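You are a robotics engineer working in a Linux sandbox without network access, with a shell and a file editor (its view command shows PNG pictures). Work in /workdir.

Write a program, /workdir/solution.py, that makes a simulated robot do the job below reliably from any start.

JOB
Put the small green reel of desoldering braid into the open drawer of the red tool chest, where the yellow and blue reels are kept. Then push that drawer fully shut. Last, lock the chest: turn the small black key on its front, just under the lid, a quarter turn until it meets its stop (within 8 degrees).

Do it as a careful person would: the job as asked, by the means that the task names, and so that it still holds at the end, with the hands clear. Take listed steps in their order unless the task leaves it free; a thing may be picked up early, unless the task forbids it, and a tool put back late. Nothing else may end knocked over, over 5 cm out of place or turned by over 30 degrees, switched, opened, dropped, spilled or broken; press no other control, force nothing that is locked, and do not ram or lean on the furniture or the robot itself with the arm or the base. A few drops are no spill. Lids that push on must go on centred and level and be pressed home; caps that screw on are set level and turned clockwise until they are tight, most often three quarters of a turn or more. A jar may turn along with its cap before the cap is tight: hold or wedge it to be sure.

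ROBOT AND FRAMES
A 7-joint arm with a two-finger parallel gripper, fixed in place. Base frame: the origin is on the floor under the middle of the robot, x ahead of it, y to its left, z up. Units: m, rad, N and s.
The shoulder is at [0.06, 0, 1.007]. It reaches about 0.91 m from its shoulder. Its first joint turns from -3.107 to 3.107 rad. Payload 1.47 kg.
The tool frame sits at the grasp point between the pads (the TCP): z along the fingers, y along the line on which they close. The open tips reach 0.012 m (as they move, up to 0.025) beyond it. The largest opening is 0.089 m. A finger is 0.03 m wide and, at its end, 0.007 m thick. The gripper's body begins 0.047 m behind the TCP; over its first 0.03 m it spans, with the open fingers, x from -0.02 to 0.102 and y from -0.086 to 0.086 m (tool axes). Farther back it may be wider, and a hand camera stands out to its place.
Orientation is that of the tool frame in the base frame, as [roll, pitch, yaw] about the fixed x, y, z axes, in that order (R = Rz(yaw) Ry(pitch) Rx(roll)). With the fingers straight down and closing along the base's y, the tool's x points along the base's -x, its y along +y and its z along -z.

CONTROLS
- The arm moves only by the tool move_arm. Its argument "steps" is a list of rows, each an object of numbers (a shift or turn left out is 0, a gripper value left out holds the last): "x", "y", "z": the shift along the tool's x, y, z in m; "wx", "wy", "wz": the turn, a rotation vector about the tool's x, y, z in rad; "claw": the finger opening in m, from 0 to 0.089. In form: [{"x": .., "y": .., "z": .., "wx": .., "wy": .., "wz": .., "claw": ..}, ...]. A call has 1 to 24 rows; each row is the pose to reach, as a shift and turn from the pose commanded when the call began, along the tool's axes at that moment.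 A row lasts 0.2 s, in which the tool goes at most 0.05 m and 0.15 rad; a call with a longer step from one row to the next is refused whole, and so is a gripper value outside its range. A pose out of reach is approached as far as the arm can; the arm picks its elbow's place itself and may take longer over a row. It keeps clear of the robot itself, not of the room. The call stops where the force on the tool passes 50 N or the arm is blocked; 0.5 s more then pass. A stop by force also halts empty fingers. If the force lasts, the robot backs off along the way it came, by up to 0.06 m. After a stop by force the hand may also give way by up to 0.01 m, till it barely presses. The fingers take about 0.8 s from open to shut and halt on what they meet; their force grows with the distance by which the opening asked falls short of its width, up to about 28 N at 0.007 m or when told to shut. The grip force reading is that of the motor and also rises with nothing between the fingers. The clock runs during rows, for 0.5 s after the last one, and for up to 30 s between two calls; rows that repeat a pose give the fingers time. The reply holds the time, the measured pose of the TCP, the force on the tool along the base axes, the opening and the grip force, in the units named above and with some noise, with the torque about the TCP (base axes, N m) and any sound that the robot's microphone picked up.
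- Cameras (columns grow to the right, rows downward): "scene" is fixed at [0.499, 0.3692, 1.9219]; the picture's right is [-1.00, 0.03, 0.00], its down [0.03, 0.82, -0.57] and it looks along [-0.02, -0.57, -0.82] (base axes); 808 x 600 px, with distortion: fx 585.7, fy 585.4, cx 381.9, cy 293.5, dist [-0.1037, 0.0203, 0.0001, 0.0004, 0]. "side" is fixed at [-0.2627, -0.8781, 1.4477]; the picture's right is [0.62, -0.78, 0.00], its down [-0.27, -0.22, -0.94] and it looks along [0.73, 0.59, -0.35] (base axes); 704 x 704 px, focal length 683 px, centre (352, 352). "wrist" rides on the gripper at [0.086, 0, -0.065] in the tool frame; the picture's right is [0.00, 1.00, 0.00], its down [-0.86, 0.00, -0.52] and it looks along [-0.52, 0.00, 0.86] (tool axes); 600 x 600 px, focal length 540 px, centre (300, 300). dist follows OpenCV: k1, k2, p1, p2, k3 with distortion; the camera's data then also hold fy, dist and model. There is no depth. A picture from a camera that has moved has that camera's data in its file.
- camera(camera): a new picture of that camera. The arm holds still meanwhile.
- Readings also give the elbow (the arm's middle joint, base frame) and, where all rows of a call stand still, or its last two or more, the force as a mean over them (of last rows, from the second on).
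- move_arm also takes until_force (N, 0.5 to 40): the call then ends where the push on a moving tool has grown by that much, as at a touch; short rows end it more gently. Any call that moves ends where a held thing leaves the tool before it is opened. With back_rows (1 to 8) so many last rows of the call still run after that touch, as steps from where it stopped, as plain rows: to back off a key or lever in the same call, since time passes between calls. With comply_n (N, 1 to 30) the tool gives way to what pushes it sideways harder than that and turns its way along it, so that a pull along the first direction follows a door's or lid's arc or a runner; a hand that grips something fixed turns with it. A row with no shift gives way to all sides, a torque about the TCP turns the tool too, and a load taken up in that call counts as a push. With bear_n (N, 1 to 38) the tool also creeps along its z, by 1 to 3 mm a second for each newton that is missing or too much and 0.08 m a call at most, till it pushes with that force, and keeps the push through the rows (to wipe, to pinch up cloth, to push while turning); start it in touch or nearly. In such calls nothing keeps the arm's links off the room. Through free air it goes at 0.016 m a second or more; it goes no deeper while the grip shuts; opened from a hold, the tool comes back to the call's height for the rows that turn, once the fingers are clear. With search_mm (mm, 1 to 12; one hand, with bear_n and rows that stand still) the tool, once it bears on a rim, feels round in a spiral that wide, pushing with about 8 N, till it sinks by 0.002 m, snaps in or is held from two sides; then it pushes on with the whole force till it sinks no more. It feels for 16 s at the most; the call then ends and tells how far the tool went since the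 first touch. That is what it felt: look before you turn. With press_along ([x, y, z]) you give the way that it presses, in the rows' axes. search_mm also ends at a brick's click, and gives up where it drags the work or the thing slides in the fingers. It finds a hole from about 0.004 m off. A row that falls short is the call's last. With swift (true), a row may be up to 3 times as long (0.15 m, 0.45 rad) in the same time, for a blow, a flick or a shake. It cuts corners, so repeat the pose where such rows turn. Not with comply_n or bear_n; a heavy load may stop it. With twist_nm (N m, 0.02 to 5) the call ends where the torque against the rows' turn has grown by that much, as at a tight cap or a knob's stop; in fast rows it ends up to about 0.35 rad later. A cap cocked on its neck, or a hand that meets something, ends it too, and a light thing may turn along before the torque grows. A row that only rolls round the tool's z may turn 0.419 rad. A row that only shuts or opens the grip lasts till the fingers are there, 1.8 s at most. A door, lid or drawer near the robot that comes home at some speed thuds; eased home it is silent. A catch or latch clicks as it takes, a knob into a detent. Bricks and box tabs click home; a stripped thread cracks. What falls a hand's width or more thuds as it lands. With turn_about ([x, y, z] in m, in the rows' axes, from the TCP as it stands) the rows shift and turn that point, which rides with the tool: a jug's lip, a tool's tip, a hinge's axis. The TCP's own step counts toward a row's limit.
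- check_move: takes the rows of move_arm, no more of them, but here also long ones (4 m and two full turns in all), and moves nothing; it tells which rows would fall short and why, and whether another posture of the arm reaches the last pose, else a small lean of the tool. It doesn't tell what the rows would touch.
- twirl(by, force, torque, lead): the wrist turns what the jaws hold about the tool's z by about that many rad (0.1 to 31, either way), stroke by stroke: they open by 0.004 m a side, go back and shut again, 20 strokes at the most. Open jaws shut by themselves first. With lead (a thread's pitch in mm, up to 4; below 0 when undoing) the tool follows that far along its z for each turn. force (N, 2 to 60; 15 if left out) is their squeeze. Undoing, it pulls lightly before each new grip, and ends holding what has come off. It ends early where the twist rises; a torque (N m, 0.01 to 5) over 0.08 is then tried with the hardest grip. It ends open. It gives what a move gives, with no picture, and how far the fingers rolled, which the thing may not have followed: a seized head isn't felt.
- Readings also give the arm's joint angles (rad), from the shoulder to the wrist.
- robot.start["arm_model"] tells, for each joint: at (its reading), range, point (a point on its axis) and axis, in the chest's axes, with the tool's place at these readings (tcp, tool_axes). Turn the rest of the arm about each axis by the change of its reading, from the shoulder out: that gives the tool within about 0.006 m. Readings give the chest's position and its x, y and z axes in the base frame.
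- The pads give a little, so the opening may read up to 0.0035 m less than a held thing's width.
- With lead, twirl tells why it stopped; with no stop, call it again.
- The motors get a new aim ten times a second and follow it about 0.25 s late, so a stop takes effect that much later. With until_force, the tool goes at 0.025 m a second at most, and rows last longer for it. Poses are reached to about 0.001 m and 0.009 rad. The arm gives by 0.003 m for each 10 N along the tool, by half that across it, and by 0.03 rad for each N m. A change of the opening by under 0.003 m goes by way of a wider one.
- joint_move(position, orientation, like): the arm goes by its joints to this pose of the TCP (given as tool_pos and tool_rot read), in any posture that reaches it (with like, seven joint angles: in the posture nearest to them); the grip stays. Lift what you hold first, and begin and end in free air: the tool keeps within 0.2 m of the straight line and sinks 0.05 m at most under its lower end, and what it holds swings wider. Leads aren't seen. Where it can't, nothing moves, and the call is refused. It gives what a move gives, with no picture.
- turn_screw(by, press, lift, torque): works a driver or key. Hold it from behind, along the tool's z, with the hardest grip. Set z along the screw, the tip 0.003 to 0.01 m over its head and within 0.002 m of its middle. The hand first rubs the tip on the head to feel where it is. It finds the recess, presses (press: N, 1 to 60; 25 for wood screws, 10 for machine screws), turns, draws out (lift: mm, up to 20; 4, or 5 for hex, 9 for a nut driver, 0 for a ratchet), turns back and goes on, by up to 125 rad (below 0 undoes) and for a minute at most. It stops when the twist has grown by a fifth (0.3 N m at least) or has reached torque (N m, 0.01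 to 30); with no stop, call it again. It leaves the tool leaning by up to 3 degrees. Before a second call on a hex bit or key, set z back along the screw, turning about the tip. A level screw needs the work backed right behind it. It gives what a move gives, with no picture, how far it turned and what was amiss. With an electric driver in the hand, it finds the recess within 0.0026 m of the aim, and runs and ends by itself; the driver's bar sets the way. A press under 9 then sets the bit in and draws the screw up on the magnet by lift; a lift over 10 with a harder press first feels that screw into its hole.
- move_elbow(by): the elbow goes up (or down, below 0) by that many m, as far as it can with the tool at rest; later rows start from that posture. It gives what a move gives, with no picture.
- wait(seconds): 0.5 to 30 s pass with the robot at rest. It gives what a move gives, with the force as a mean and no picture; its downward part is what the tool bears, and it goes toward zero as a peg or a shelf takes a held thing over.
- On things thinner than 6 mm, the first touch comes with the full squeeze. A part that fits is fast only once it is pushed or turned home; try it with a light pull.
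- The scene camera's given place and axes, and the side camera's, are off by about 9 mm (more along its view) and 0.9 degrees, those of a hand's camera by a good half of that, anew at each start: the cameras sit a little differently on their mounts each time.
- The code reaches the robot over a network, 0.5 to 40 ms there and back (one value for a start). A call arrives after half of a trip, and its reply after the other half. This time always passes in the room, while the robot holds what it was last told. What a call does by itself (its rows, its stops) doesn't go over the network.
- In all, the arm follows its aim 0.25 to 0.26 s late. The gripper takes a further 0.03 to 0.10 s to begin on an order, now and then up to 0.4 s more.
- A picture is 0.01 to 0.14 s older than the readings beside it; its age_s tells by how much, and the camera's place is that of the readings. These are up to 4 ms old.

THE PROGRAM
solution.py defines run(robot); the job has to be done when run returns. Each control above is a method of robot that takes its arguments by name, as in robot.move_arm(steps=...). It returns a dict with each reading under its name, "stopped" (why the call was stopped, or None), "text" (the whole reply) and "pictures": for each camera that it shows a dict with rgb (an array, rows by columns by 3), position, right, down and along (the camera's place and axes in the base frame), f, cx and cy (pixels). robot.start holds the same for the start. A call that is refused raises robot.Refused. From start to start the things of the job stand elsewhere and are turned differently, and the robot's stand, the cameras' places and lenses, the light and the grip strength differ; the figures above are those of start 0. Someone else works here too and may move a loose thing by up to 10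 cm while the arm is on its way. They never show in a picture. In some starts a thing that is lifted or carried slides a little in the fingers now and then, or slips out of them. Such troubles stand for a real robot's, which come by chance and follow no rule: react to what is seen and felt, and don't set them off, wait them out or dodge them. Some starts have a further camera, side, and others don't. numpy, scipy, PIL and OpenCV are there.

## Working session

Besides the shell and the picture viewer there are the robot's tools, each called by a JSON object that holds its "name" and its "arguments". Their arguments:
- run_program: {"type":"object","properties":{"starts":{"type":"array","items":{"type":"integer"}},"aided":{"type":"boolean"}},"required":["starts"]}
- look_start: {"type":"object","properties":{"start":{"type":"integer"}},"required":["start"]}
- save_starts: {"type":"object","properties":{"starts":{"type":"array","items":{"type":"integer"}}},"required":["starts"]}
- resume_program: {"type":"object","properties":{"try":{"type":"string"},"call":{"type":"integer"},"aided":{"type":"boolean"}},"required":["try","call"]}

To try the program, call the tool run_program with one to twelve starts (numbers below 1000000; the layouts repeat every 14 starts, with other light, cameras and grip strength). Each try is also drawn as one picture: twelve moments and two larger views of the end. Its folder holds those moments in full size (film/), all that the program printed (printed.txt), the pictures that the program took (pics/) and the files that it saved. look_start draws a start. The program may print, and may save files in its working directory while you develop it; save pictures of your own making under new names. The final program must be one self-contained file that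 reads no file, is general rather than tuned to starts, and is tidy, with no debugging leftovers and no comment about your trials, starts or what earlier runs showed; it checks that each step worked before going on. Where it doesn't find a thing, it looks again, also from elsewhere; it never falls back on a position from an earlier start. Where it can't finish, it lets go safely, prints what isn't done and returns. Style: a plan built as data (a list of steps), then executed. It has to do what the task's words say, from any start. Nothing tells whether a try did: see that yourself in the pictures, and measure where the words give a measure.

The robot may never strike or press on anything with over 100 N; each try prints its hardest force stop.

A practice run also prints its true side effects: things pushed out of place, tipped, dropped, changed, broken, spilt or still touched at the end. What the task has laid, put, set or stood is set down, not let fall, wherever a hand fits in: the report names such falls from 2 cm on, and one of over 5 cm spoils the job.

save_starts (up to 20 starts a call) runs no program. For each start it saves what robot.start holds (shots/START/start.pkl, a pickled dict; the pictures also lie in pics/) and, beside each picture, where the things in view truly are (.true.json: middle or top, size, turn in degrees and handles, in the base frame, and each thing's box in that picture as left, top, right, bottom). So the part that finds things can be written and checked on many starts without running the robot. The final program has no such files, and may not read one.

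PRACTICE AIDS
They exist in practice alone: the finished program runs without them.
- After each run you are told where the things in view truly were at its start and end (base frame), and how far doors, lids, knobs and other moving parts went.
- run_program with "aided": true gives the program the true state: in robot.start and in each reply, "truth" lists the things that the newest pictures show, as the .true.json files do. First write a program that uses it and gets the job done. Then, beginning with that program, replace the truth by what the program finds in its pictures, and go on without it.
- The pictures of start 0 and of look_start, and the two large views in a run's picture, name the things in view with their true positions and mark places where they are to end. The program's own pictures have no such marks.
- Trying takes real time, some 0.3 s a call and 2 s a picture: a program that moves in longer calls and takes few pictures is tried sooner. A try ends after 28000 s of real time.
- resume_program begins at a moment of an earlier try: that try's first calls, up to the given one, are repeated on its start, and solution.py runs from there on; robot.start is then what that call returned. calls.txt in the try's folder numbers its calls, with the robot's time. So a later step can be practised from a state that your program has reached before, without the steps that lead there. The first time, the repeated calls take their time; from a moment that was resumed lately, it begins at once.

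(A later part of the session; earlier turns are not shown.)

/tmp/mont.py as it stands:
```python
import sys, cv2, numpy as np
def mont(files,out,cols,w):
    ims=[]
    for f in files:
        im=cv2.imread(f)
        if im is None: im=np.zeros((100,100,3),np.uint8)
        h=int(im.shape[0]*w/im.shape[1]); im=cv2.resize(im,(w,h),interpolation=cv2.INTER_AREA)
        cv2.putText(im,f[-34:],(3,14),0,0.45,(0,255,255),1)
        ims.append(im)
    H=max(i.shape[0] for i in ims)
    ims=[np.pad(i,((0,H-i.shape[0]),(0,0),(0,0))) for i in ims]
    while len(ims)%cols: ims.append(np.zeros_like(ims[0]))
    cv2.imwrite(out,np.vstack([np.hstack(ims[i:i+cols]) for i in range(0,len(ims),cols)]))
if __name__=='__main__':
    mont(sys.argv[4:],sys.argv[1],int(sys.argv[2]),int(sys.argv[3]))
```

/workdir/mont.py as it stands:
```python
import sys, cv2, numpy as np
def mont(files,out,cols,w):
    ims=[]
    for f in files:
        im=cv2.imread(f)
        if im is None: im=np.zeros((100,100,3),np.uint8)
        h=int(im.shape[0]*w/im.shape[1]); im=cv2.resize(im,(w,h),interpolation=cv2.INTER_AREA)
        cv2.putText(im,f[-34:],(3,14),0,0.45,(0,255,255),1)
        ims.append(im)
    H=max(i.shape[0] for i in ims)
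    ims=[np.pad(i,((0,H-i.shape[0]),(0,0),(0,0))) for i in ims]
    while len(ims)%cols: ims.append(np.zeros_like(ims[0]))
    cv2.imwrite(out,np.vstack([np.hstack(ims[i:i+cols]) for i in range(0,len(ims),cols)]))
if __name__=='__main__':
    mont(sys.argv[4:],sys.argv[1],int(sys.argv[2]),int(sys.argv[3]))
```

View /workdir/v/a.png

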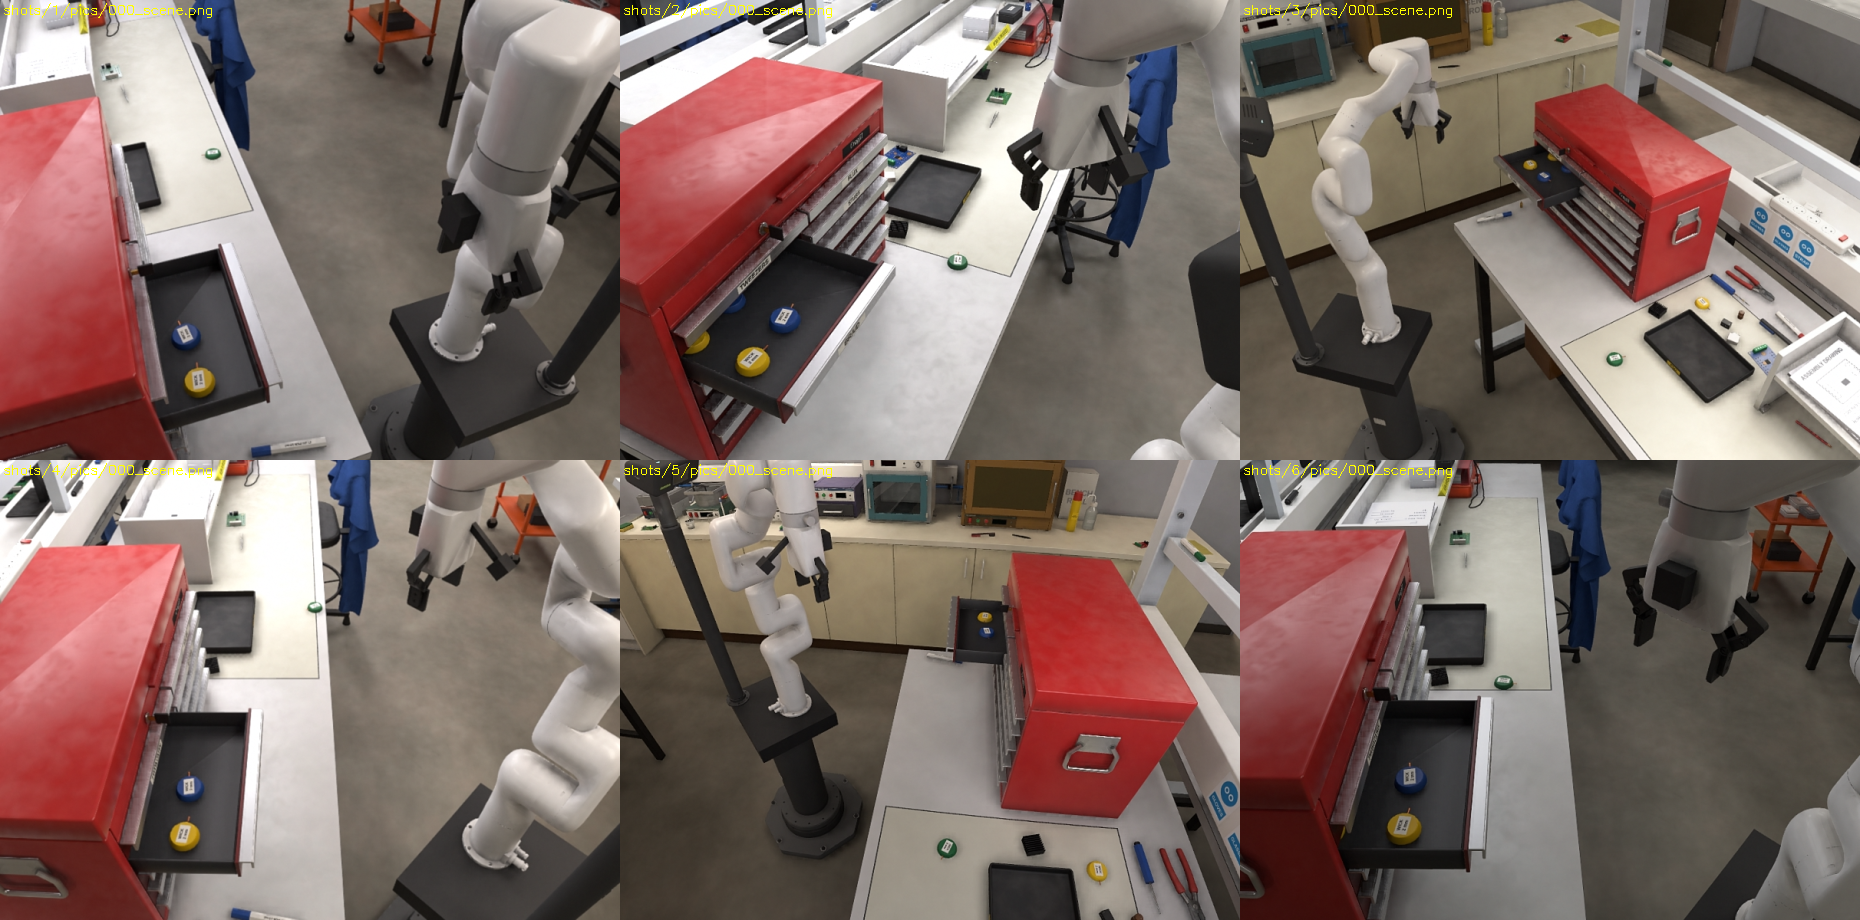

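View /workdir/v/b.png

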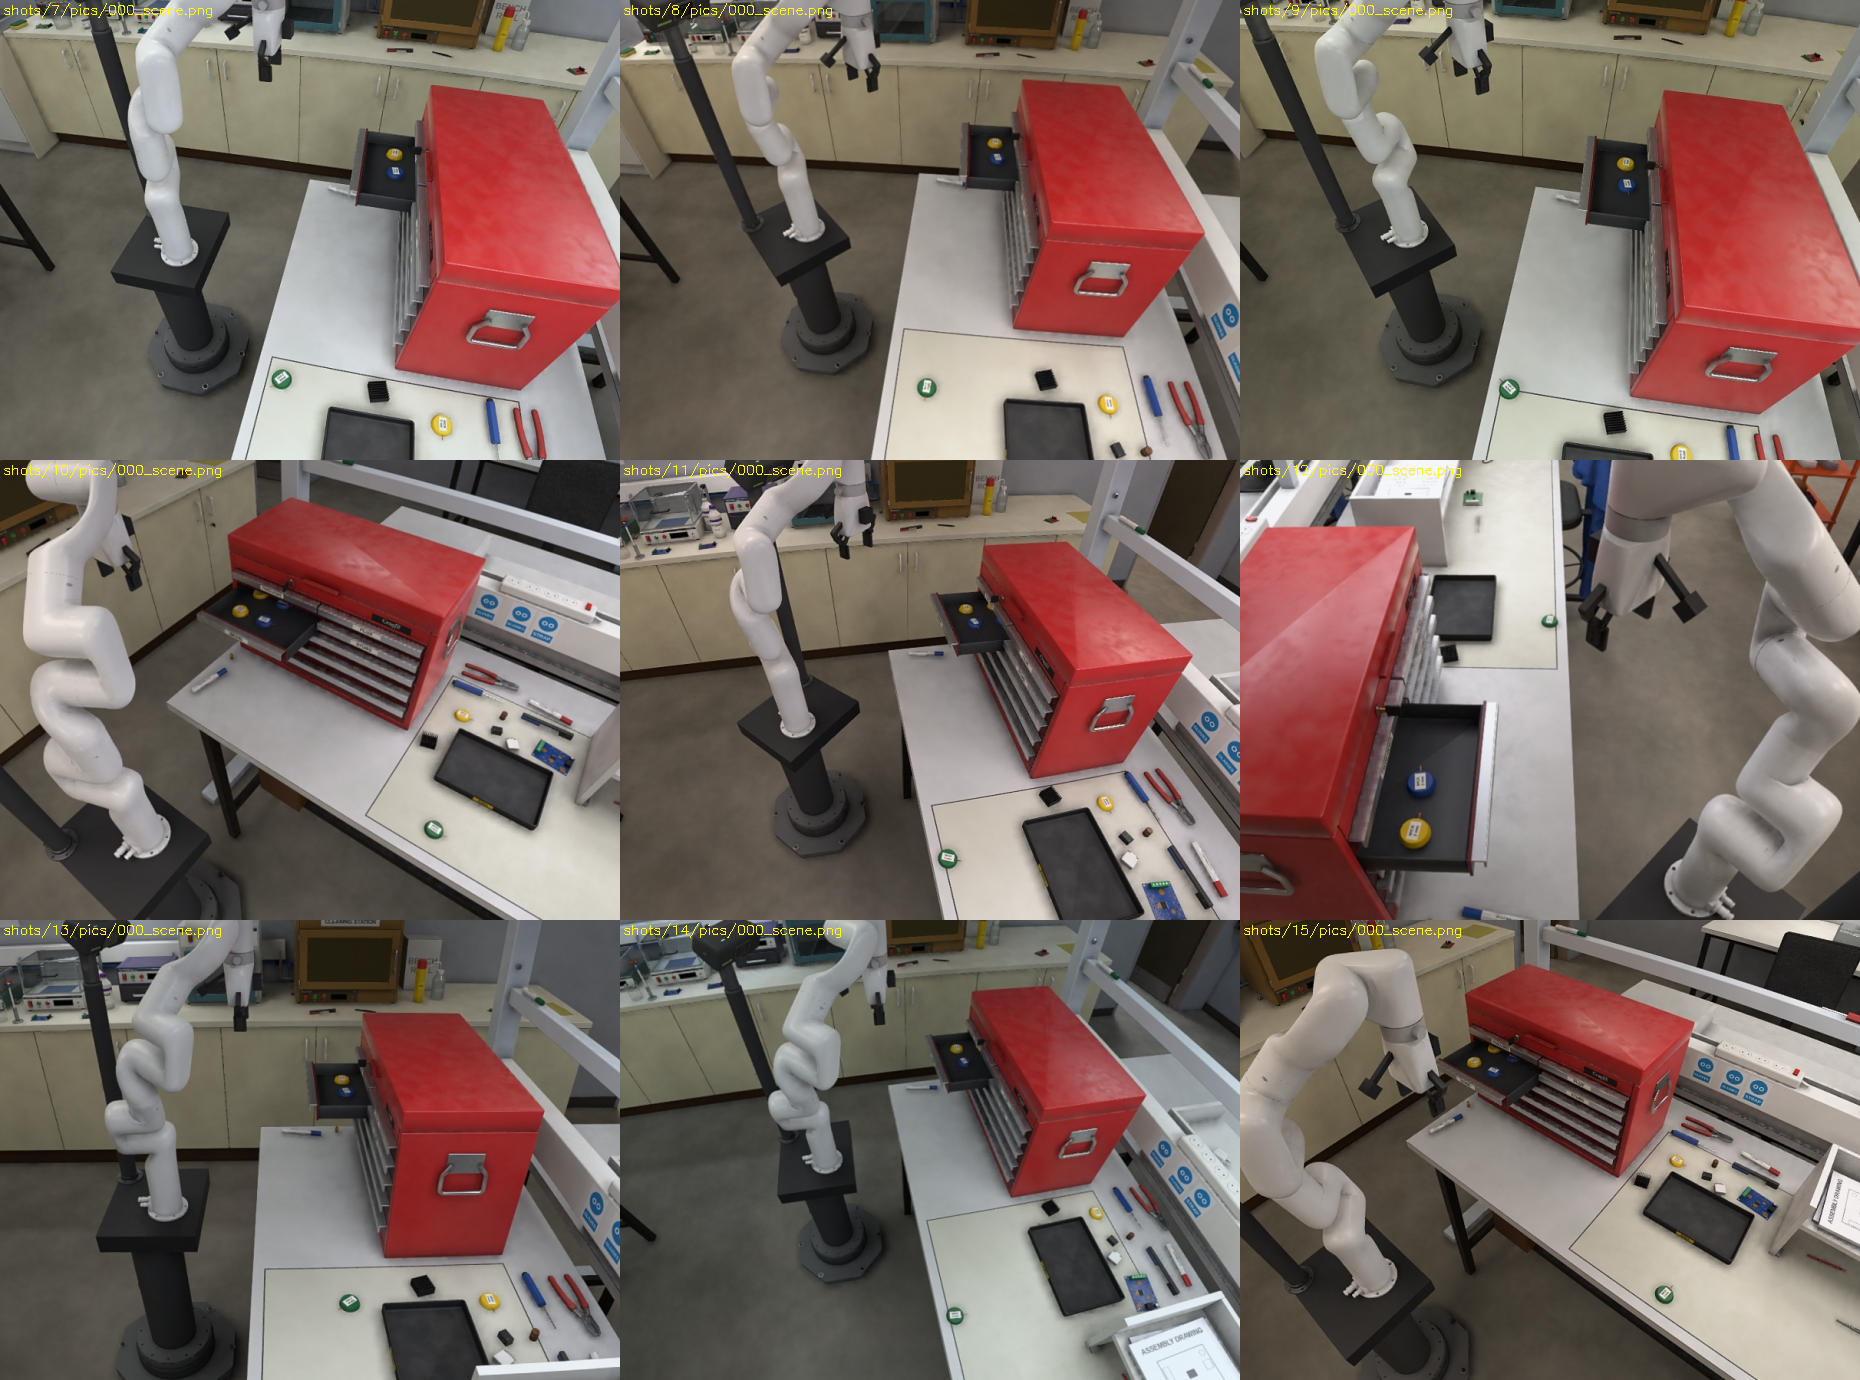

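View /workdir/v/c.png

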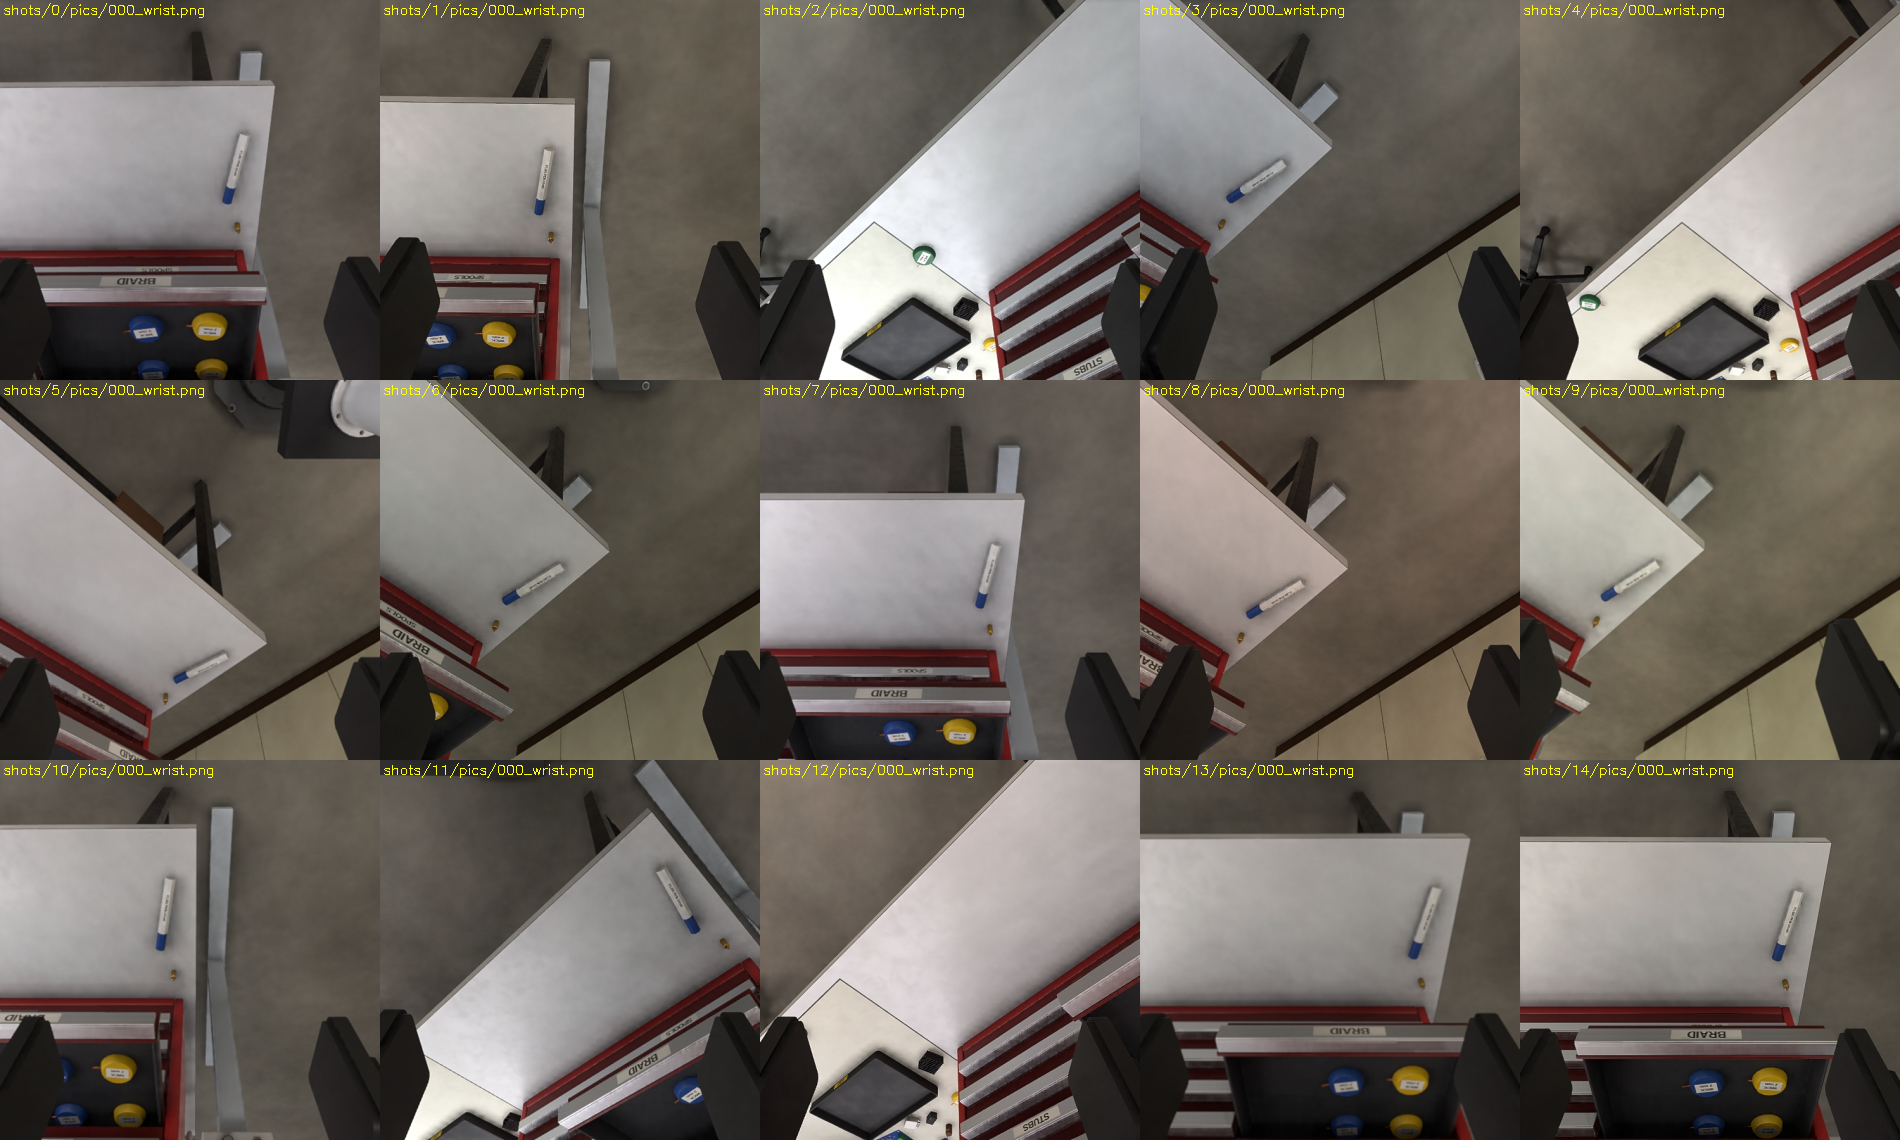

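```bash
cd /workdir; cat > kin.py <<'E'
import numpy as np, pickle
from scipy.spatial.transform import Rotation as Rot
from scipy.optimize import least_squares
class Arm:
    def __init__(s,start):
        m=start['arm_model']; s.at=np.array(m['at']); s.rng=np.array(m['range']); s.p=np.array(m['point']); s.a=np.array(m['axis']); s.a/=np.linalg.norm(s.a,axis=1)[:,None]
        s.tcp=np.array(m['tcp']); s.R=np.array(m['tool_axes']).T; s.o=np.array(start['chest position'])
    def fk(s,q,all=False):
        R=np.eye(3); t=np.zeros(3); pts=[]
        for i in range(7):
            pts.append(R@s.p[i]+t+s.o)
            Ri=Rot.from_rotvec(s.a[i]*(q[i]-s.at[i])).as_matrix()
            t=R@(s.p[i]-Ri@s.p[i])+t; R=R@Ri
        if all: return np.array(pts)
        return R@s.tcp+t+s.o, R@s.R
    def ik(s,p,R,q0,w=0.003):
        def f(q):
            pp,RR=s.fk(q); return np.r_[pp-p,0.3*Rot.from_matrix(RR@R.T).as_rotvec(),w*(q-q0)]
        r=least_squares(f,np.clip(q0,s.rng[:,0]+.02,s.rng[:,1]-.02),bounds=(s.rng[:,0]+.01,s.rng[:,1]-.01))
        return r.x,np.linalg.norm(r.fun[:6])
E
cat > /tmp/k.py <<'E'
import sys; sys.path.insert(0,'/workdir')
from kin import *
np.set_printoptions(precision=3,suppress=True,linewidth=160)
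for s in range(20):
    d=pickle.load(open(f'shots/{s}/start.pkl','rb'))
    R=Rot.from_euler('xyz',d['tool_rot']).as_matrix(); w=d['pictures']['wrist']
    print(s,R.T@(w['position']-d['tool_pos']),R.T@w['right'],R.T@w['along'],w['f'],w['cx'],w['cy'], 'side' in d['pictures'] and d['pictures']['side']['position'])
d=pickle.load(open('shots/0/start.pkl','rb')); A=Arm(d)
print(A.fk(np.zeros(7)), A.fk(np.zeros(7),True))
for r in (0.6,0.65,0.7,0.74,0.78,0.81,0.85,0.9):
  out=[]
  for th in (0,10,15,20,25,30,35,40,45):
    t=np.radians(th); z=np.array([np.sin(t),0,-np.cos(t)]); y=np.array([0,1,0.]); R=np.c_[np.cross(y,z),y,z]
    q,e=A.ik(np.array([0.06+r,0,0.925]),R,np.array([0,0.7,0,2,0,1.3,3.]),1e-4)
    out.append(f'{th}:{e*1000:.0f}/{q[3]:.2f}')
  print(r,out,q)
E
python3 /tmp/k.py
```

```text
0 [ 0.085  0.    -0.064] [ 0.002  1.    -0.001] [-0.517  0.002  0.856] 539.5 300.0 300.0 [-0.263 -0.878  1.448]
1 [ 0.088  0.    -0.064] [ 0.001  1.    -0.001] [-0.517  0.002  0.856] 539.5 300.0 300.0 [-0.195 -0.879  1.356]
2 [ 0.086  0.001 -0.064] [0.002 1.    0.   ] [-0.515  0.001  0.857] 539.5 300.0 300.0 [ 0.787 -0.501  1.515]
3 [ 0.086 -0.001 -0.064] [ 0.002  1.    -0.001] [-0.517  0.002  0.856] 539.5 300.0 300.0 [-0.315 -1.162  1.483]
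4 [ 0.087 -0.001 -0.064] [ 0.002  1.    -0.001] [-0.517  0.002  0.856] 539.5 300.0 300.0 [ 0.625 -0.789  1.432]
5 [ 0.086  0.    -0.065] [0.001 1.    0.   ] [-0.516  0.001  0.857] 539.5 300.0 300.0 [0.836 0.141 1.409]
6 [ 0.086 -0.001 -0.064] [-0.001  1.     0.001] [-0.518 -0.002  0.856] 539.5 300.0 300.0 [-0.931 -0.397  1.41 ]
7 [ 0.085 -0.001 -0.064] [ 0.     1.    -0.001] [-0.516  0.001  0.856] 539.5 300.0 300.0 [0.528 0.752 1.356]
8 [ 0.087 -0.001 -0.064] [0.    1.    0.002] [-0.518 -0.002  0.855] 539.5 300.0 300.0 [0.546 0.265 1.467]
9 [ 0.088  0.    -0.064] [-0.  1.  0.] [-0.518 -0.     0.856] 539.5 300.0 300.0 [0.585 0.204 1.513]
10 [ 0.086 -0.001 -0.064] [-0.002  1.    -0.002] [-0.516  0.     0.856] 539.5 300.0 300.0 [0.242 0.634 1.432]
11 [ 0.087  0.001 -0.064] [0.002 1.    0.   ] [-0.517  0.001  0.856] 539.5 300.0 300.0 [ 0.323 -0.69   1.468]
12 [ 0.085 -0.    -0.064] [ 0.001  1.    -0.001] [-0.517  0.002  0.856] 539.5 300.0 300.0 [ 0.125 -1.091  1.549]
13 [ 0.087  0.001 -0.065] [-0.001  1.    -0.001] [-0.516  0.     0.856] 539.5 300.0 300.0 [0.081 0.964 1.451]
14 [ 0.086 -0.001 -0.064] [-0.002  1.     0.001] [-0.519 -0.002  0.855] 539.5 300.0 300.0 [0.375 0.649 1.482]
15 [ 0.085  0.    -0.064] [-0.001  1.     0.   ] [-0.518 -0.001  0.856] 539.5 300.0 300.0 [0.24  0.644 1.33 ]
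16 [ 0.087  0.001 -0.064] [ 0.  1. -0.] [-0.516  0.     0.856] 539.5 300.0 300.0 [ 0.918 -1.287  1.48 ]
17 [ 0.087  0.001 -0.064] [ 0.001  1.    -0.001] [-0.518  0.001  0.855] 539.5 300.0 300.0 [0.864 0.566 1.387]
18 [ 0.087 -0.    -0.064] [-0.001  1.    -0.   ] [-0.518 -0.     0.856] 539.5 300.0 300.0 [-0.188  0.722  1.486]
19 [ 0.087 -0.    -0.064] [ 0.001  1.    -0.001] [-0.517  0.002  0.856] 539.5 300.0 300.0 [0.417 0.3   1.487]
(array([-0.041, -0.   ,  1.889]), array([[-1.,  0., -0.],
       [-0., -1., -0.],
       [-0., -0.,  1.]])) [[ 0.06  -0.     1.007]
 [ 0.06  -0.     1.007]
 [ 0.06  -0.     1.3  ]
 [ 0.112 -0.     1.3  ]
 [ 0.035 -0.     1.643]
 [ 0.035 -0.     1.643]
 [-0.041 -0.     1.74 ]]
0.6 ['0:0/1.52', '10:0/1.76', '15:0/1.87', '20:0/1.96', '25:0/2.05', '30:0/2.13', '35:0/2.21', '40:0/2.27', '45:0/2.32'] [-0.01   0.211  0.031  2.321  0.109 -0.177  3.044]
0.65 ['0:0/1.20', '10:0/1.50', '15:0/1.63', '20:0/1.74', '25:0/1.84', '30:0/1.92', '35:0/2.00', '40:0/2.07', '45:0/2.12'] [ 0.018  0.343 -0.     2.125  0.11  -0.112  3.044]
0.7 ['0:0/0.59', '10:0/1.17', '15:0/1.34', '20:0/1.47', '25:0/1.59', '30:0/1.69', '35:0/1.77', '40:0/1.85', '45:0/1.91'] [ 0.034  0.479 -0.021  1.91   0.114 -0.033  3.044]
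0.74 ['0:27/0.40', '10:0/0.73', '15:0/1.01', '20:0/1.20', '25:0/1.35', '30:0/1.47', '35:0/1.57', '40:0/1.65', '45:0/1.72'] [ 0.044  0.594 -0.037  1.719  0.124  0.043  3.041]
0.78 ['0:57/0.40', '10:23/0.40', '15:7/0.40', '20:0/0.79', '25:0/1.03', '30:0/1.19', '35:0/1.32', '40:0/1.42', '45:0/1.50'] [ 0.056  0.723 -0.059  1.501  0.144  0.135  3.035]
0.81 ['0:79/0.40', '10:46/0.40', '15:30/0.40', '20:14/0.40', '25:0/0.56', '30:0/0.91', '35:0/1.08', '40:0/1.21', '45:0/1.31'] [ 0.065  0.834 -0.08   1.308  0.162  0.218  3.033]
0.85 ['0:110/0.40', '10:77/0.40', '15:61/0.40', '20:46/0.40', '25:30/0.40', '30:16/0.40', '35:2/0.40', '40:0/0.80', '45:0/0.96'] [ 0.07   1.028 -0.122  0.963  0.193  0.372  3.039]
0.9 ['0:148/0.40', '10:116/0.40', '15:101/0.40', '20:86/0.40', '25:72/0.40', '30:58/0.40', '35:45/0.40', '40:33/0.40', '45:22/0.40'] [ 0.062  1.353 -0.293  0.4    0.362  0.594  3.044]
```

```bash
cd /workdir; cat > base.py <<'E'
import numpy as np, cv2
from scipy.spatial.transform import Rotation as Rot
from scipy.optimize import least_squares
UP=np.array([0,0,1.])
def unit(v):
    v=np.asarray(v,float); return v/np.linalg.norm(v)
class Arm:
    def __init__(s,start):
        m=start['arm_model']; s.at=np.array(m['at']); s.rng=np.array(m['range']); s.p=np.array(m['point']); s.a=np.array(m['axis']); s.a/=np.linalg.norm(s.a,axis=1)[:,None]
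        s.tcp=np.array(m['tcp']); s.R=np.array(m['tool_axes']).T; s.o=np.array(start['chest position'])
    def fk(s,q):
        R=np.eye(3); t=np.zeros(3)
        for i in range(7):
            Ri=Rot.from_rotvec(s.a[i]*(q[i]-s.at[i])).as_matrix()
            t=R@(s.p[i]-Ri@s.p[i])+t; R=R@Ri
        return R@s.tcp+t+s.o, R@s.R
    def ik(s,p,R,q0,w=0.003):
        def f(q):
            pp,RR=s.fk(q); return np.r_[pp-p,0.3*Rot.from_matrix(RR@R.T).as_rotvec(),w*(q-q0)]
        r=least_squares(f,np.clip(q0,s.rng[:,0]+.02,s.rng[:,1]-.02),bounds=(s.rng[:,0]+.01,s.rng[:,1]-.01))
        return r.x,np.linalg.norm(r.fun[:6])
def tool_R(yaw,tilt,roll=0):
    h=np.array([np.cos(yaw),np.sin(yaw),0]); z=np.sin(tilt)*h-np.cos(tilt)*UP; x=np.cos(tilt)*h+np.sin(tilt)*UP
    return np.c_[x,np.cross(z,x),z]@Rot.from_rotvec([0,0,roll]).as_matrix()
class H:
    def __init__(s,robot):
        s.r=robot; s.last=robot.start; s.arm=Arm(robot.start) if 'arm_model' in robot.start else None
    def take(s,r,tag=''):
        s.last=r; print(tag,'|',r['stopped'],'|',r['text'].replace('\n','; ')); return r
    @property
    def p(s): return np.array(s.last['tool_pos'])
    @property
    def R(s): return Rot.from_euler('xyz',s.last['tool_rot']).as_matrix()
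    def rows(s,p,R,step,turn,claw):
        d=s.R.T@(p-s.p); w=Rot.from_matrix(s.R.T@R).as_rotvec()
        n=int(max(1,np.ceil(np.linalg.norm(d)/step),np.ceil(np.linalg.norm(w)/turn)))
        out=[]
        for i in range(1,n+1):
            row=dict(zip(('x','y','z','wx','wy','wz'),map(float,np.r_[d,w]*i/n)))
            if claw is not None: row['claw']=claw
            out.append(row)
        return out
    def go(s,p,R=None,step=.04,turn=.14,claw=None,tag='go',**kw):
        R=s.R if R is None else R
        while True:
            rows=s.rows(np.array(p),R,step,turn,claw)
            r=s.take(s.r.move_arm(steps=rows[:24],**kw),tag)
            if len(rows)<=24 or r['stopped']: return r
    def grip(s,w): return s.take(s.r.move_arm(steps=[{'claw':w}]),'grip')
    def jm(s,p,R,like=None):
        kw={} if like is None else {'like':[float(a) for a in like]}
        return s.take(s.r.joint_move(position=[float(a) for a in p],orientation=[float(a) for a in Rot.from_matrix(R).as_euler('xyz')],**kw),'jm')
    def cam(s,c='wrist'):
        r=s.r.camera(camera=c); print('cam',c,r['text'].replace('\n','; ')[:200]); return r['pictures'][c]
E
cat base.py > solution.py; cat >> solution.py <<'E'
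def run(robot):
    h=H(robot); T={t['name']:t for t in robot.start['truth']}
    K=np.array(T['tool chest lock key']['pivot']); u=unit(T['tool chest lock key']['axis']); v=np.cross(UP,u); yaw=np.arctan2(u[1],u[0])
    reel=np.array([t for t in robot.start['truth'] if t['name']=='desoldering braid' and t['centre'][2]<1][0]['centre'])
    C=lambda a,b,c: K+a*u+b*v+c*UP
    d=np.radians
    p=C(-.28,0,.17); R=tool_R(yaw,d(70))
    q,e=h.arm.ik(p,R,np.array([0,-.3,0,1.5,0,.5,0])); print(q,e)
    h.jm(p,R,q); h.cam(); h.cam('side'); h.cam('scene')
    for a,b,c,t,y in [(-.2,0,.05,90,0),(-.12,0,.0,90,0),(-.07,0,0,90,0),(-.1,-.05,0.02,90,25),(-.1,.05,0.02,90,-25),(-.1,0,.1,50,0),(-.12,-0.0,.16,35,0),(-.25,-.15,.05,80,15),(-.25,-.25,.1,60,0)]:
        h.go(C(a,b,c),tool_R(yaw+d(y),d(t))); h.cam()
    ry=np.arctan2(reel[1],reel[0]-.06)
    h.go([.35,-.5,1.25],tool_R(ry,d(35)))
    h.go(reel+[0,0,.2],tool_R(ry,d(30))); h.cam(); h.cam('side')
    h.go(reel+[0,0,.08],tool_R(ry,d(30))); h.cam(); h.cam('side')
    P=np.array([.45,-.5,.96])
    h.go(P+[0,0,.05],tool_R(ry,0)); h.go(P); h.cam('side')
    for t in (0,30):
      for w in (0.089,0.06,0.046,0.0):
        h.go(P,tool_R(ry,d(t)),claw=w); h.grip(w)
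        h.go(P-[0,0,.06],until_force=3,step=.003,tag=f'touch {t} {w}')
        if w==0.046: h.cam('side'); h.cam()
    h.go(P+[0,0,.1])
E
```

```text
(no output)
```

{"name": "run_program", "arguments": {"starts": [0], "aided": true}}

```text
start 0: the program ran to its end; ended at 76 s after 61 calls; force stops 0; side effects: none; picture: runs/002_start0/film.png
truly, at the start (base frame, m): desoldering braid middle [0.393, -0.708, 0.905], turned -6.0 degrees; inside of the tool chest braid drawer top [0.651, 0.047, 1.114], turned -90.0 degrees; tool chest braid drawer middle [0.622, 0.047, 1.122], slid to 0.15 (shut 0.0, open 0.212); tool chest lock key middle [0.643, -0.003, 1.231], turned to 0.0 degrees (shut 0.0, open 90.0); desoldering braid middle [0.6, 0.13, 1.119], turned -96.0 degrees; desoldering braid middle [0.604, 0.047, 1.119], turned -80.0 degrees
truly, at the end (base frame, m): desoldering braid middle [0.393, -0.708, 0.905], turned -6.0 degrees; inside of the tool chest braid drawer top [0.651, 0.047, 1.114], turned -90.0 degrees; tool chest braid drawer middle [0.622, 0.047, 1.122], slid to 0.15 (shut 0.0, open 0.212); tool chest lock key middle [0.643, -0.003, 1.231], turned to 0.0 degrees (shut 0.0, open 90.0); heat sink middle [0.769, -0.455, 0.91], turned -75.0 degrees; antistatic tray middle [0.759, -0.64, 0.912], turned -89.0 degrees; tool chest stubs drawer middle [0.772, -0.234, 1.122], slid to 0.0 (shut 0.0, open 0.212); flux pen middle [0.769, -0.234, 1.171], turned -88.0 degrees; tool chest flux drawer middle [0.772, -0.234, 1.171], slid to 0.0 (shut 0.0, open 0.212)
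truly, parts that move: tool chest braid drawer slides from 0 (shut) to 212 (open) mm: 150 at the start, 150 to 150 on the way, 150 at the end; tool chest lock key turns from 0 (shut) to 90 (open) degrees: 0 at the start, 0 to 0 on the way, 0 at the end; tool chest lid turns from 0 (shut) to 95 (open) degrees: -0 at the start, -0 to -0 on the way, -0 at the end; tool chest tweezers drawer slides from 0 (shut) to 212 (open) mm: 0 at the start, 0 to 0 on the way, 0 at the end; tool chest drivers drawer slides from 0 (shut) to 212 (open) mm: 0 at the start, 0 to 0 on the way, 0 at the end; tool chest flux drawer slides from 0 (shut) to 212 (open) mm: 0 at the start, 0 to 0 on the way, 0 at the end; tool chest stubs drawer slides from 0 (shut) to 212 (open) mm: 0 at the start, 0 to 0 on the way, 0 at the end; tool chest boards drawer slides from 0 (shut) to 212 (open) mm: 0 at the start, 0 to 0 on the way, 0 at the end
0.0001, 1.0071]; chest axes: [[1.0, 0.0, 0.0], [0.0, 1.0, 0.0], [0.0, 0.0, 1.0]]; stopped in row 14: the force on the tool changed by as much as was asked; the commanded pose now lies on the row's line, as far along as the tool got
cam side taken
cam wrist taken
go | None | clock: 71.2; tool_pos: [0.4497, -0.5009, 0.9594]; tool_rot: [-3.135, -0.524, -1.138]; wrist_force: [0.0, 0.2, -0.3]; wrist_torque: [0.01, 0.02, -0.02]; grip_width: 0.0001; grasp_force: 22.5; joint angles: [-0.75, 0.262, -0.15, 1.939, -0.19, 0.438, 0.401]; elbow: [0.1474, -0.0922, 1.2743]; joints allow a turn about the tool's z of: [3.491, -3.665]; chest position: [-0.0001, -0.0001, 1.0071]; chest axes: [[1.0, 0.0, 0.0], [0.0, 1.0, 0.0], [0.0, 0.0, 1.0]]
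grip | None | clock: 71.9; tool_pos: [0.4497, -0.5009, 0.9591]; tool_rot: [-3.135, -0.524, -1.138]; wrist_force: [0.5, -0.1, -0.3]; mean force: [0.08, 0.22, 0.22]; wrist_torque: [-0.03, 0.0, -0.02]; grip_width: 0.0001; grasp_force: 22.6; joint angles: [-0.75, 0.264, -0.15, 1.939, -0.19, 0.438, 0.401]; elbow: [0.1474, -0.0922, 1.2743]; joints allow a turn about the tool's z of: [3.491, -3.665]; chest position: [-0.0001, -0.0001, 1.0071]; chest axes: [[1.0, 0.0, 0.0], [0.0, 1.0, 0.0], [0.0, 0.0, 1.0]]
touch 30 0.0 | stopped in row 13: the force on the tool changed by as much as was asked; the commanded pose now lies on the row's line, as far along as the tool got | clock: 75.0; tool_pos: [0.451, -0.4995, 0.9286]; tool_rot: [-3.135, -0.524, -1.138]; wrist_force: [0.3, -0.2, 0.7]; wrist_torque: [0.01, 0.03, 0.0]; grip_width: 0.0001; grasp_force: 22.6; joint angles: [-0.74, 0.307, -0.162, 1.972, -0.202, 0.363, 0.426]; elbow: [0.1556, -0.0983, 1.2695]; joints allow a turn about the tool's z of: [3.491, -3.84]; chest position: [-0.0001, -0.0001, 1.0071]; chest axes: [[1.0, 0.0, 0.0], [0.0, 1.0, 0.0], [0.0, 0.0, 1.0]]; stopped in row 13: the force on the tool changed by as much as was asked; the commanded pose now lies on the row's line, as far along as the tool got
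go | None | clock: 76.4; tool_pos: [0.4474, -0.4996, 1.0571]; tool_rot: [-3.135, -0.522, -1.138]; wrist_force: [0.3, 0.2, -0.3]; wrist_torque: [-0.03, 0.01, -0.01]; grip_width: 0.0001; grasp_force: 22.7; joint angles: [-0.737, 0.162, -0.155, 1.782, -0.148, 0.695, 0.344]; elbow: [0.1283, -0.0746, 1.2896]; joints allow a turn about the tool's z of: [2.793, -3.491]; chest position: [-0.0001, -0.0001, 1.0071]; chest axes: [[1.0, 0.0, -0.0001], [0.0, 1.0, 0.0001], [0.0001, -0.0001, 1.0]]
```

```bash
cd /workdir; ls runs/002_start0 runs/002_start0/pics | tr '\n' ' '; cat > pr.sh <<'E'
#!/bin/bash
sed -E 's/; chest position.*chest axes: \[\[[^]]*\], \[[^]]*\], \[[^]]*\]\]//; s/; elbow: \[[^]]*\]//; s/joints allow a turn about the tool.s z of/roll/; s/; stopped in row.*$//; s/the commanded pose now lies.*tool got//; s/wrist_//g; s/tool_//g' "$1"
E
chmod +x pr.sh; ./pr.sh runs/002_start0/printed.txt | grep -v '^cam\|^grip' | cut -c1-330; python3 mont.py v/a.png 4 480 $(ls runs/002_start0/pics/*wrist.png | sed -n 2,13p)
```

```text
runs/002_start0: calls.txt film film.png pics printed.txt solution.py  runs/002_start0/pics: 000_scene.json 000_scene.png 000_side.json 000_side.png 000_wrist.json 000_wrist.png 003_wrist.json 003_wrist.png 004_side.json 004_side.png 005_scene.json 005_scene.png 007_wrist.json 007_wrist.png 009_wrist.json 009_wrist.png 011_wrist.json 011_wrist.png 013_wrist.json 013_wrist.png 016_wrist.json 016_wrist.png 018_wrist.json 018_wrist.png 020_wrist.json 020_wrist.png 023_wrist.json 023_wrist.png 025_wrist.json 025_wrist.png 029_wrist.json 029_wrist.png 030_side.json 030_side.png 032_wrist.json 032_wrist.png 033_side.json 033_side.png 036_side.json 036_side.png 049_side.json 049_side.png 050_wrist.json 050_wrist.png 067_side.json 067_side.png 068_wrist.json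 068_wrist.png [ 8.79950572e-04 -1.01410384e+00 -6.44538518e-03  2.17507803e+00
  7.66572012e-04  7.59052542e-01 -6.74020766e-03] 4.720356772325282e-05
jm | None | clock: 6.3; pos: [0.3799, -0.0026, 1.4014]; rot: [-3.136, -1.22, -0.007]; force: [-1.1, -1.1, -0.4]; torque: [-0.04, -0.01, -0.02]; grip_width: 0.089; grasp_force: 0.1; joint angles: [-1.084, -0.613, 0.185, 1.536, -2.178, -1.272, 2.457]
go | None | clock: 7.8; pos: [0.4596, -0.002, 1.2798]; rot: [2.534, -1.564, 0.607]; force: [-1.2, 0.5, 0.5]; torque: [0.03, -0.01, -0.04]; grip_width: 0.089; grasp_force: 0.1; joint angles: [-0.717, -0.843, 0.145, 2.571, -1.257, -0.654, 1.306]; roll: [4.538, -0.698]
go | None | clock: 9.0; pos: [0.5405, -0.0062, 1.2312]; rot: [-0.941, -1.566, -2.197]; force: [-0.2, 0.7, 0.7]; torque: [0.0, -0.01, -0.02]; grip_width: 0.089; grasp_force: 0.1; joint angles: [-0.958, -0.592, 0.55, 2.599, -0.684, -0.792, 0.859]; roll: [5.061, -5.061]
go | None | clock: 10.0; pos: [0.5901, -0.0027, 1.2329]; rot: [-0.85, -1.566, -2.29]; force: [0.7, 0.6, 0.9]; torque: [-0.01, -0.01, 0.0]; grip_width: 0.089; grasp_force: 0.1; joint angles: [-1.051, -0.44, 0.742, 2.473, -0.517, -0.75, 0.71]; roll: [5.411, -5.411]
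go | None | clock: 11.3; pos: [0.5603, -0.051, 1.2519]; rot: [1.731, -1.567, 1.838]; force: [-0.2, -0.5, 0.4]; torque: [0.02, 0.01, 0.03]; grip_width: 0.089; grasp_force: 0.0; joint angles: [-1.014, -0.08, 0.386, 2.126, -1.292, -1.134, 1.031]; roll: [1.92, -4.014]
go | None | clock: 14.4; pos: [0.5598, 0.0469, 1.2506]; rot: [-0.99, -1.565, -2.578]; force: [0.1, 0.6, 0.4]; torque: [0.0, -0.05, 0.0]; grip_width: 0.089; grasp_force: 0.0; joint angles: [-1.089, -1.028, 1.105, 2.442, 0.613, -0.157, 0.272]; roll: [3.491, 0.0]
go | None | clock: 17.1; pos: [0.561, -0.0021, 1.3299]; rot: [3.133, -0.867, 0.004]; force: [0.4, 0.0, -0.3]; torque: [-0.02, 0.01, -0.03]; grip_width: 0.089; grasp_force: 0.2; joint angles: [-1.316, -0.686, 0.74, 1.73, 0.897, 1.155, -0.545]; roll: [3.665, -2.793]
go | None | clock: 18.2; pos: [0.5381, -0.0035, 1.3911]; rot: [-3.142, -0.613, -0.003]; force: [-0.6, -0.1, 0.7]; torque: [0.01, -0.02, 0.02]; grip_width: 0.089; grasp_force: 0.1; joint angles: [-1.56, -0.33, 1.038, 1.093, 0.539, 1.604, -0.271]; roll: [3.491, -2.967]
go | None | clock: 20.0; pos: [0.4115, -0.1539, 1.2823]; rot: [3.128, -1.396, 0.274]; force: [-0.2, -0.3, 0.5]; torque: [0.02, 0.01, 0.01]; grip_width: 0.089; grasp_force: 0.0; joint angles: [-0.932, -0.791, -0.023, 2.379, 1.375, 1.208, -1.525]; roll: [0.698, -1.571]
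go | None | clock: 21.4; pos: [0.4111, -0.2527, 1.3296]; rot: [-3.141, -1.046, 0.0]; force: [0.1, -1.1, 0.8]; torque: [0.0, 0.01, -0.02]; grip_width: 0.089; grasp_force: 0.0; joint angles: [-1.107, -0.531, 0.065, 1.916, 0.951, 1.23, -1.126]; roll: [4.189, -3.142]
go | None | clock: 23.9; pos: [0.3503, -0.5005, 1.2497]; rot: [3.141, -0.607, -1.132]; force: [-0.1, -0.4, -0.3]; torque: [0.0, -0.01, 0.01]; grip_width: 0.089; grasp_force: 0.2; joint angles: [-1.499, -0.042, 0.461, 1.52, -0.044, 1.056, 0.108]; roll: [2.967, -3.142]
go | None | clock: 26.7; pos: [0.3926, -0.7045, 1.1043]; rot: [-3.141, -0.529, -1.131]; force: [-0.9, -1.1, 0.2]; torque: [0.03, 0.05, 0.01]; grip_width: 0.089; grasp_force: 0.1; joint angles: [-1.133, 0.929, 0.01, 0.459, -0.01, 1.225, 0.003]; roll: [0.0, 0.0]
go | None | clock: 28.1; pos: [0.3929, -0.7116, 0.9894]; rot: [-3.138, -0.52, -1.133]; force: [-0.5, -1.3, 0.7]; torque: [0.06, 0.0, 0.01]; grip_width: 0.089; grasp_force: 0.1; joint angles: [-1.138, 0.796, 0.007, 1.025, 0.0, 0.803, -0.003]; roll: [3.316, -3.316]
go | None | clock: 29.9; pos: [0.4474, -0.4968, 1.0053]; rot: [3.138, -0.002, -1.131]; force: [-0.4, 0.0, -0.2]; torque: [0.01, -0.01, 0.04]; grip_width: 0.089; grasp_force: 0.0; joint angles: [-0.911, 0.576, 0.005, 1.136, -0.007, 1.428, 0.227]; roll: [2.967, -3.491]
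go | None | clock: 30.8; pos: [0.4518, -0.5009, 0.9601]; rot: [3.14, 0.002, -1.131]; force: [-0.3, -0.6, -0.7]; torque: [-0.01, 0.0, -0.02]; grip_width: 0.089; grasp_force: 0.0; joint angles: [-0.908, 0.604, 0.002, 1.222, -0.003, 1.318, 0.225]; roll: [2.967, -3.491]
go | None | clock: 31.6; pos: [0.4504, -0.501, 0.96]; rot: [3.14, 0.0, -1.131]; force: [-0.2, 0.5, -0.6]; torque: [-0.03, -0.01, 0.01]; grip_width: 0.089; grasp_force: 0.0; joint angles: [-0.909, 0.599, 0.002, 1.232, -0.003, 1.312, 0.223]; roll: [2.967, -3.491]
touch 0 0.089 | stopped in row 19: the force on the tool changed by as much as was asked;  | clock: 36.7; pos: [0.4501, -0.5, 0.9123]; rot: [3.14, 0.0, -1.129]; force: [-0.8, -1.0, 0.4]; torque: [0.03, -0.03, 0.01]; grip_width: 0.089; grasp_force: 0.1; joint angles: [-0.906, 0.616, -0.003, 1.34, 0.002, 1.187, 0.222]; roll: [3.14
go | None | clock: 37.6; pos: [0.4481, -0.5001, 0.9586]; rot: [3.14, 0.0, -1.131]; force: [-0.1, 0.1, 0.7]; torque: [0.02, -0.02, -0.01]; grip_width: 0.0603; grasp_force: 0.1; joint angles: [-0.904, 0.588, -0.009, 1.25, 0.005, 1.304, 0.216]; roll: [2.967, -3.491]
touch 0 0.06 | stopped in row 15: the force on the tool changed by as much as was asked;  | clock: 41.9; pos: [0.4519, -0.5005, 0.9213]; rot: [-3.141, 0.002, -1.129]; force: [-0.9, -0.5, 1.5]; torque: [0.05, -0.01, 0.01]; grip_width: 0.0603; grasp_force: 0.0; joint angles: [-0.897, 0.616, -0.012, 1.314, 0.007, 1.213, 0.22]; roll
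go | None | clock: 43.4; pos: [0.4496, -0.4999, 0.9604]; rot: [-3.141, 0.002, -1.129]; force: [-0.4, 1.2, 0.0]; torque: [-0.01, -0.01, -0.02]; grip_width: 0.0459; grasp_force: 0.1; joint angles: [-0.897, 0.592, -0.017, 1.241, 0.01, 1.311, 0.216]; roll: [2.967, -3.491]
touch 0 0.046 | stopped in row 14: the force on the tool changed by as much as was asked;  | clock: 48.4; pos: [0.4503, -0.4998, 0.9235]; rot: [-3.141, 0.002, -1.129]; force: [-0.6, 0.3, 1.4]; torque: [0.01, -0.03, -0.03]; grip_width: 0.0459; grasp_force: 0.1; joint angles: [-0.892, 0.607, -0.023, 1.321, 0.014, 1.215, 0.215]; ro
go | None | clock: 49.7; pos: [0.4476, -0.4996, 0.9606]; rot: [-3.138, -0.007, -1.138]; force: [-0.7, 0.3, -0.7]; torque: [-0.02, 0.0, -0.02]; grip_width: 0.0; grasp_force: 19.7; joint angles: [-0.892, 0.578, -0.028, 1.264, 0.017, 1.293, 0.218]; roll: [2.967, -3.491]
touch 0 0.0 | stopped in row 15: the force on the tool changed by as much as was asked;  | clock: 53.9; pos: [0.4503, -0.4996, 0.9243]; rot: [-3.14, -0.005, -1.138]; force: [-1.1, 1.1, 1.5]; torque: [0.03, 0.02, -0.01]; grip_width: 0.0; grasp_force: 19.5; joint angles: [-0.887, 0.602, -0.031, 1.33, 0.021, 1.206, 0.22]; roll: [3.
go | None | clock: 55.3; pos: [0.4501, -0.499, 0.9604]; rot: [3.137, -0.525, -1.127]; force: [-0.4, 0.1, -0.3]; torque: [0.03, -0.03, -0.01]; grip_width: 0.0889; grasp_force: 0.1; joint angles: [-0.764, 0.257, -0.133, 1.943, -0.218, 0.443, 0.419]; roll: [3.491, -3.665]
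touch 30 0.089 | stopped in row 17: the force on the tool changed by as much as was asked;  | clock: 60.0; pos: [0.4504, -0.501, 0.9183]; rot: [3.138, -0.523, -1.127]; force: [-0.7, 0.4, 1.1]; torque: [0.02, -0.01, 0.02]; grip_width: 0.0889; grasp_force: 0.5; joint angles: [-0.759, 0.326, -0.147, 1.977, -0.23, 0.34, 0.44]; roll:
go | None | clock: 60.9; pos: [0.449, -0.4994, 0.9583]; rot: [3.14, -0.523, -1.127]; force: [-0.2, -0.1, 0.2]; torque: [-0.02, 0.02, 0.0]; grip_width: 0.06; grasp_force: 0.1; joint angles: [-0.761, 0.258, -0.14, 1.946, -0.208, 0.438, 0.408]; roll: [3.491, -3.665]
touch 30 0.06 | stopped in row 14: the force on the tool changed by as much as was asked;  | clock: 65.0; pos: [0.4499, -0.4997, 0.9258]; rot: [3.14, -0.523, -1.127]; force: [-1.1, 0.2, 0.3]; torque: [0.01, -0.03, 0.03]; grip_width: 0.06; grasp_force: 0.1; joint angles: [-0.752, 0.311, -0.152, 1.977, -0.22, 0.358, 0.431]; roll: 
go | None | clock: 65.8; pos: [0.4505, -0.5005, 0.9592]; rot: [3.14, -0.523, -1.129]; force: [0.6, 0.5, 0.1]; torque: [0.01, 0.0, -0.03]; grip_width: 0.046; grasp_force: 0.1; joint angles: [-0.754, 0.264, -0.145, 1.939, -0.201, 0.44, 0.405]; roll: [3.491, -3.665]
touch 30 0.046 | stopped in row 14: the force on the tool changed by as much as was asked;  | clock: 69.8; pos: [0.4496, -0.4998, 0.9279]; rot: [3.14, -0.522, -1.128]; force: [0.0, 1.1, -0.1]; torque: [0.01, 0.03, 0.0]; grip_width: 0.046; grasp_force: 0.0; joint angles: [-0.747, 0.307, -0.157, 1.976, -0.213, 0.363, 0.424]; roll:
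go | None | clock: 71.2; pos: [0.4497, -0.5009, 0.9594]; rot: [-3.135, -0.524, -1.138]; force: [0.0, 0.2, -0.3]; torque: [0.01, 0.02, -0.02]; grip_width: 0.0001; grasp_force: 22.5; joint angles: [-0.75, 0.262, -0.15, 1.939, -0.19, 0.438, 0.401]; roll: [3.491, -3.665]
touch 30 0.0 | stopped in row 13: the force on the tool changed by as much as was asked;  | clock: 75.0; pos: [0.451, -0.4995, 0.9286]; rot: [-3.135, -0.524, -1.138]; force: [0.3, -0.2, 0.7]; torque: [0.01, 0.03, 0.0]; grip_width: 0.0001; grasp_force: 22.6; joint angles: [-0.74, 0.307, -0.162, 1.972, -0.202, 0.363, 0.426]; roll:
go | None | clock: 76.4; pos: [0.4474, -0.4996, 1.0571]; rot: [-3.135, -0.522, -1.138]; force: [0.3, 0.2, -0.3]; torque: [-0.03, 0.01, -0.01]; grip_width: 0.0001; grasp_force: 22.7; joint angles: [-0.737, 0.162, -0.155, 1.782, -0.148, 0.695, 0.344]; roll: [2.793, -3.491]
```

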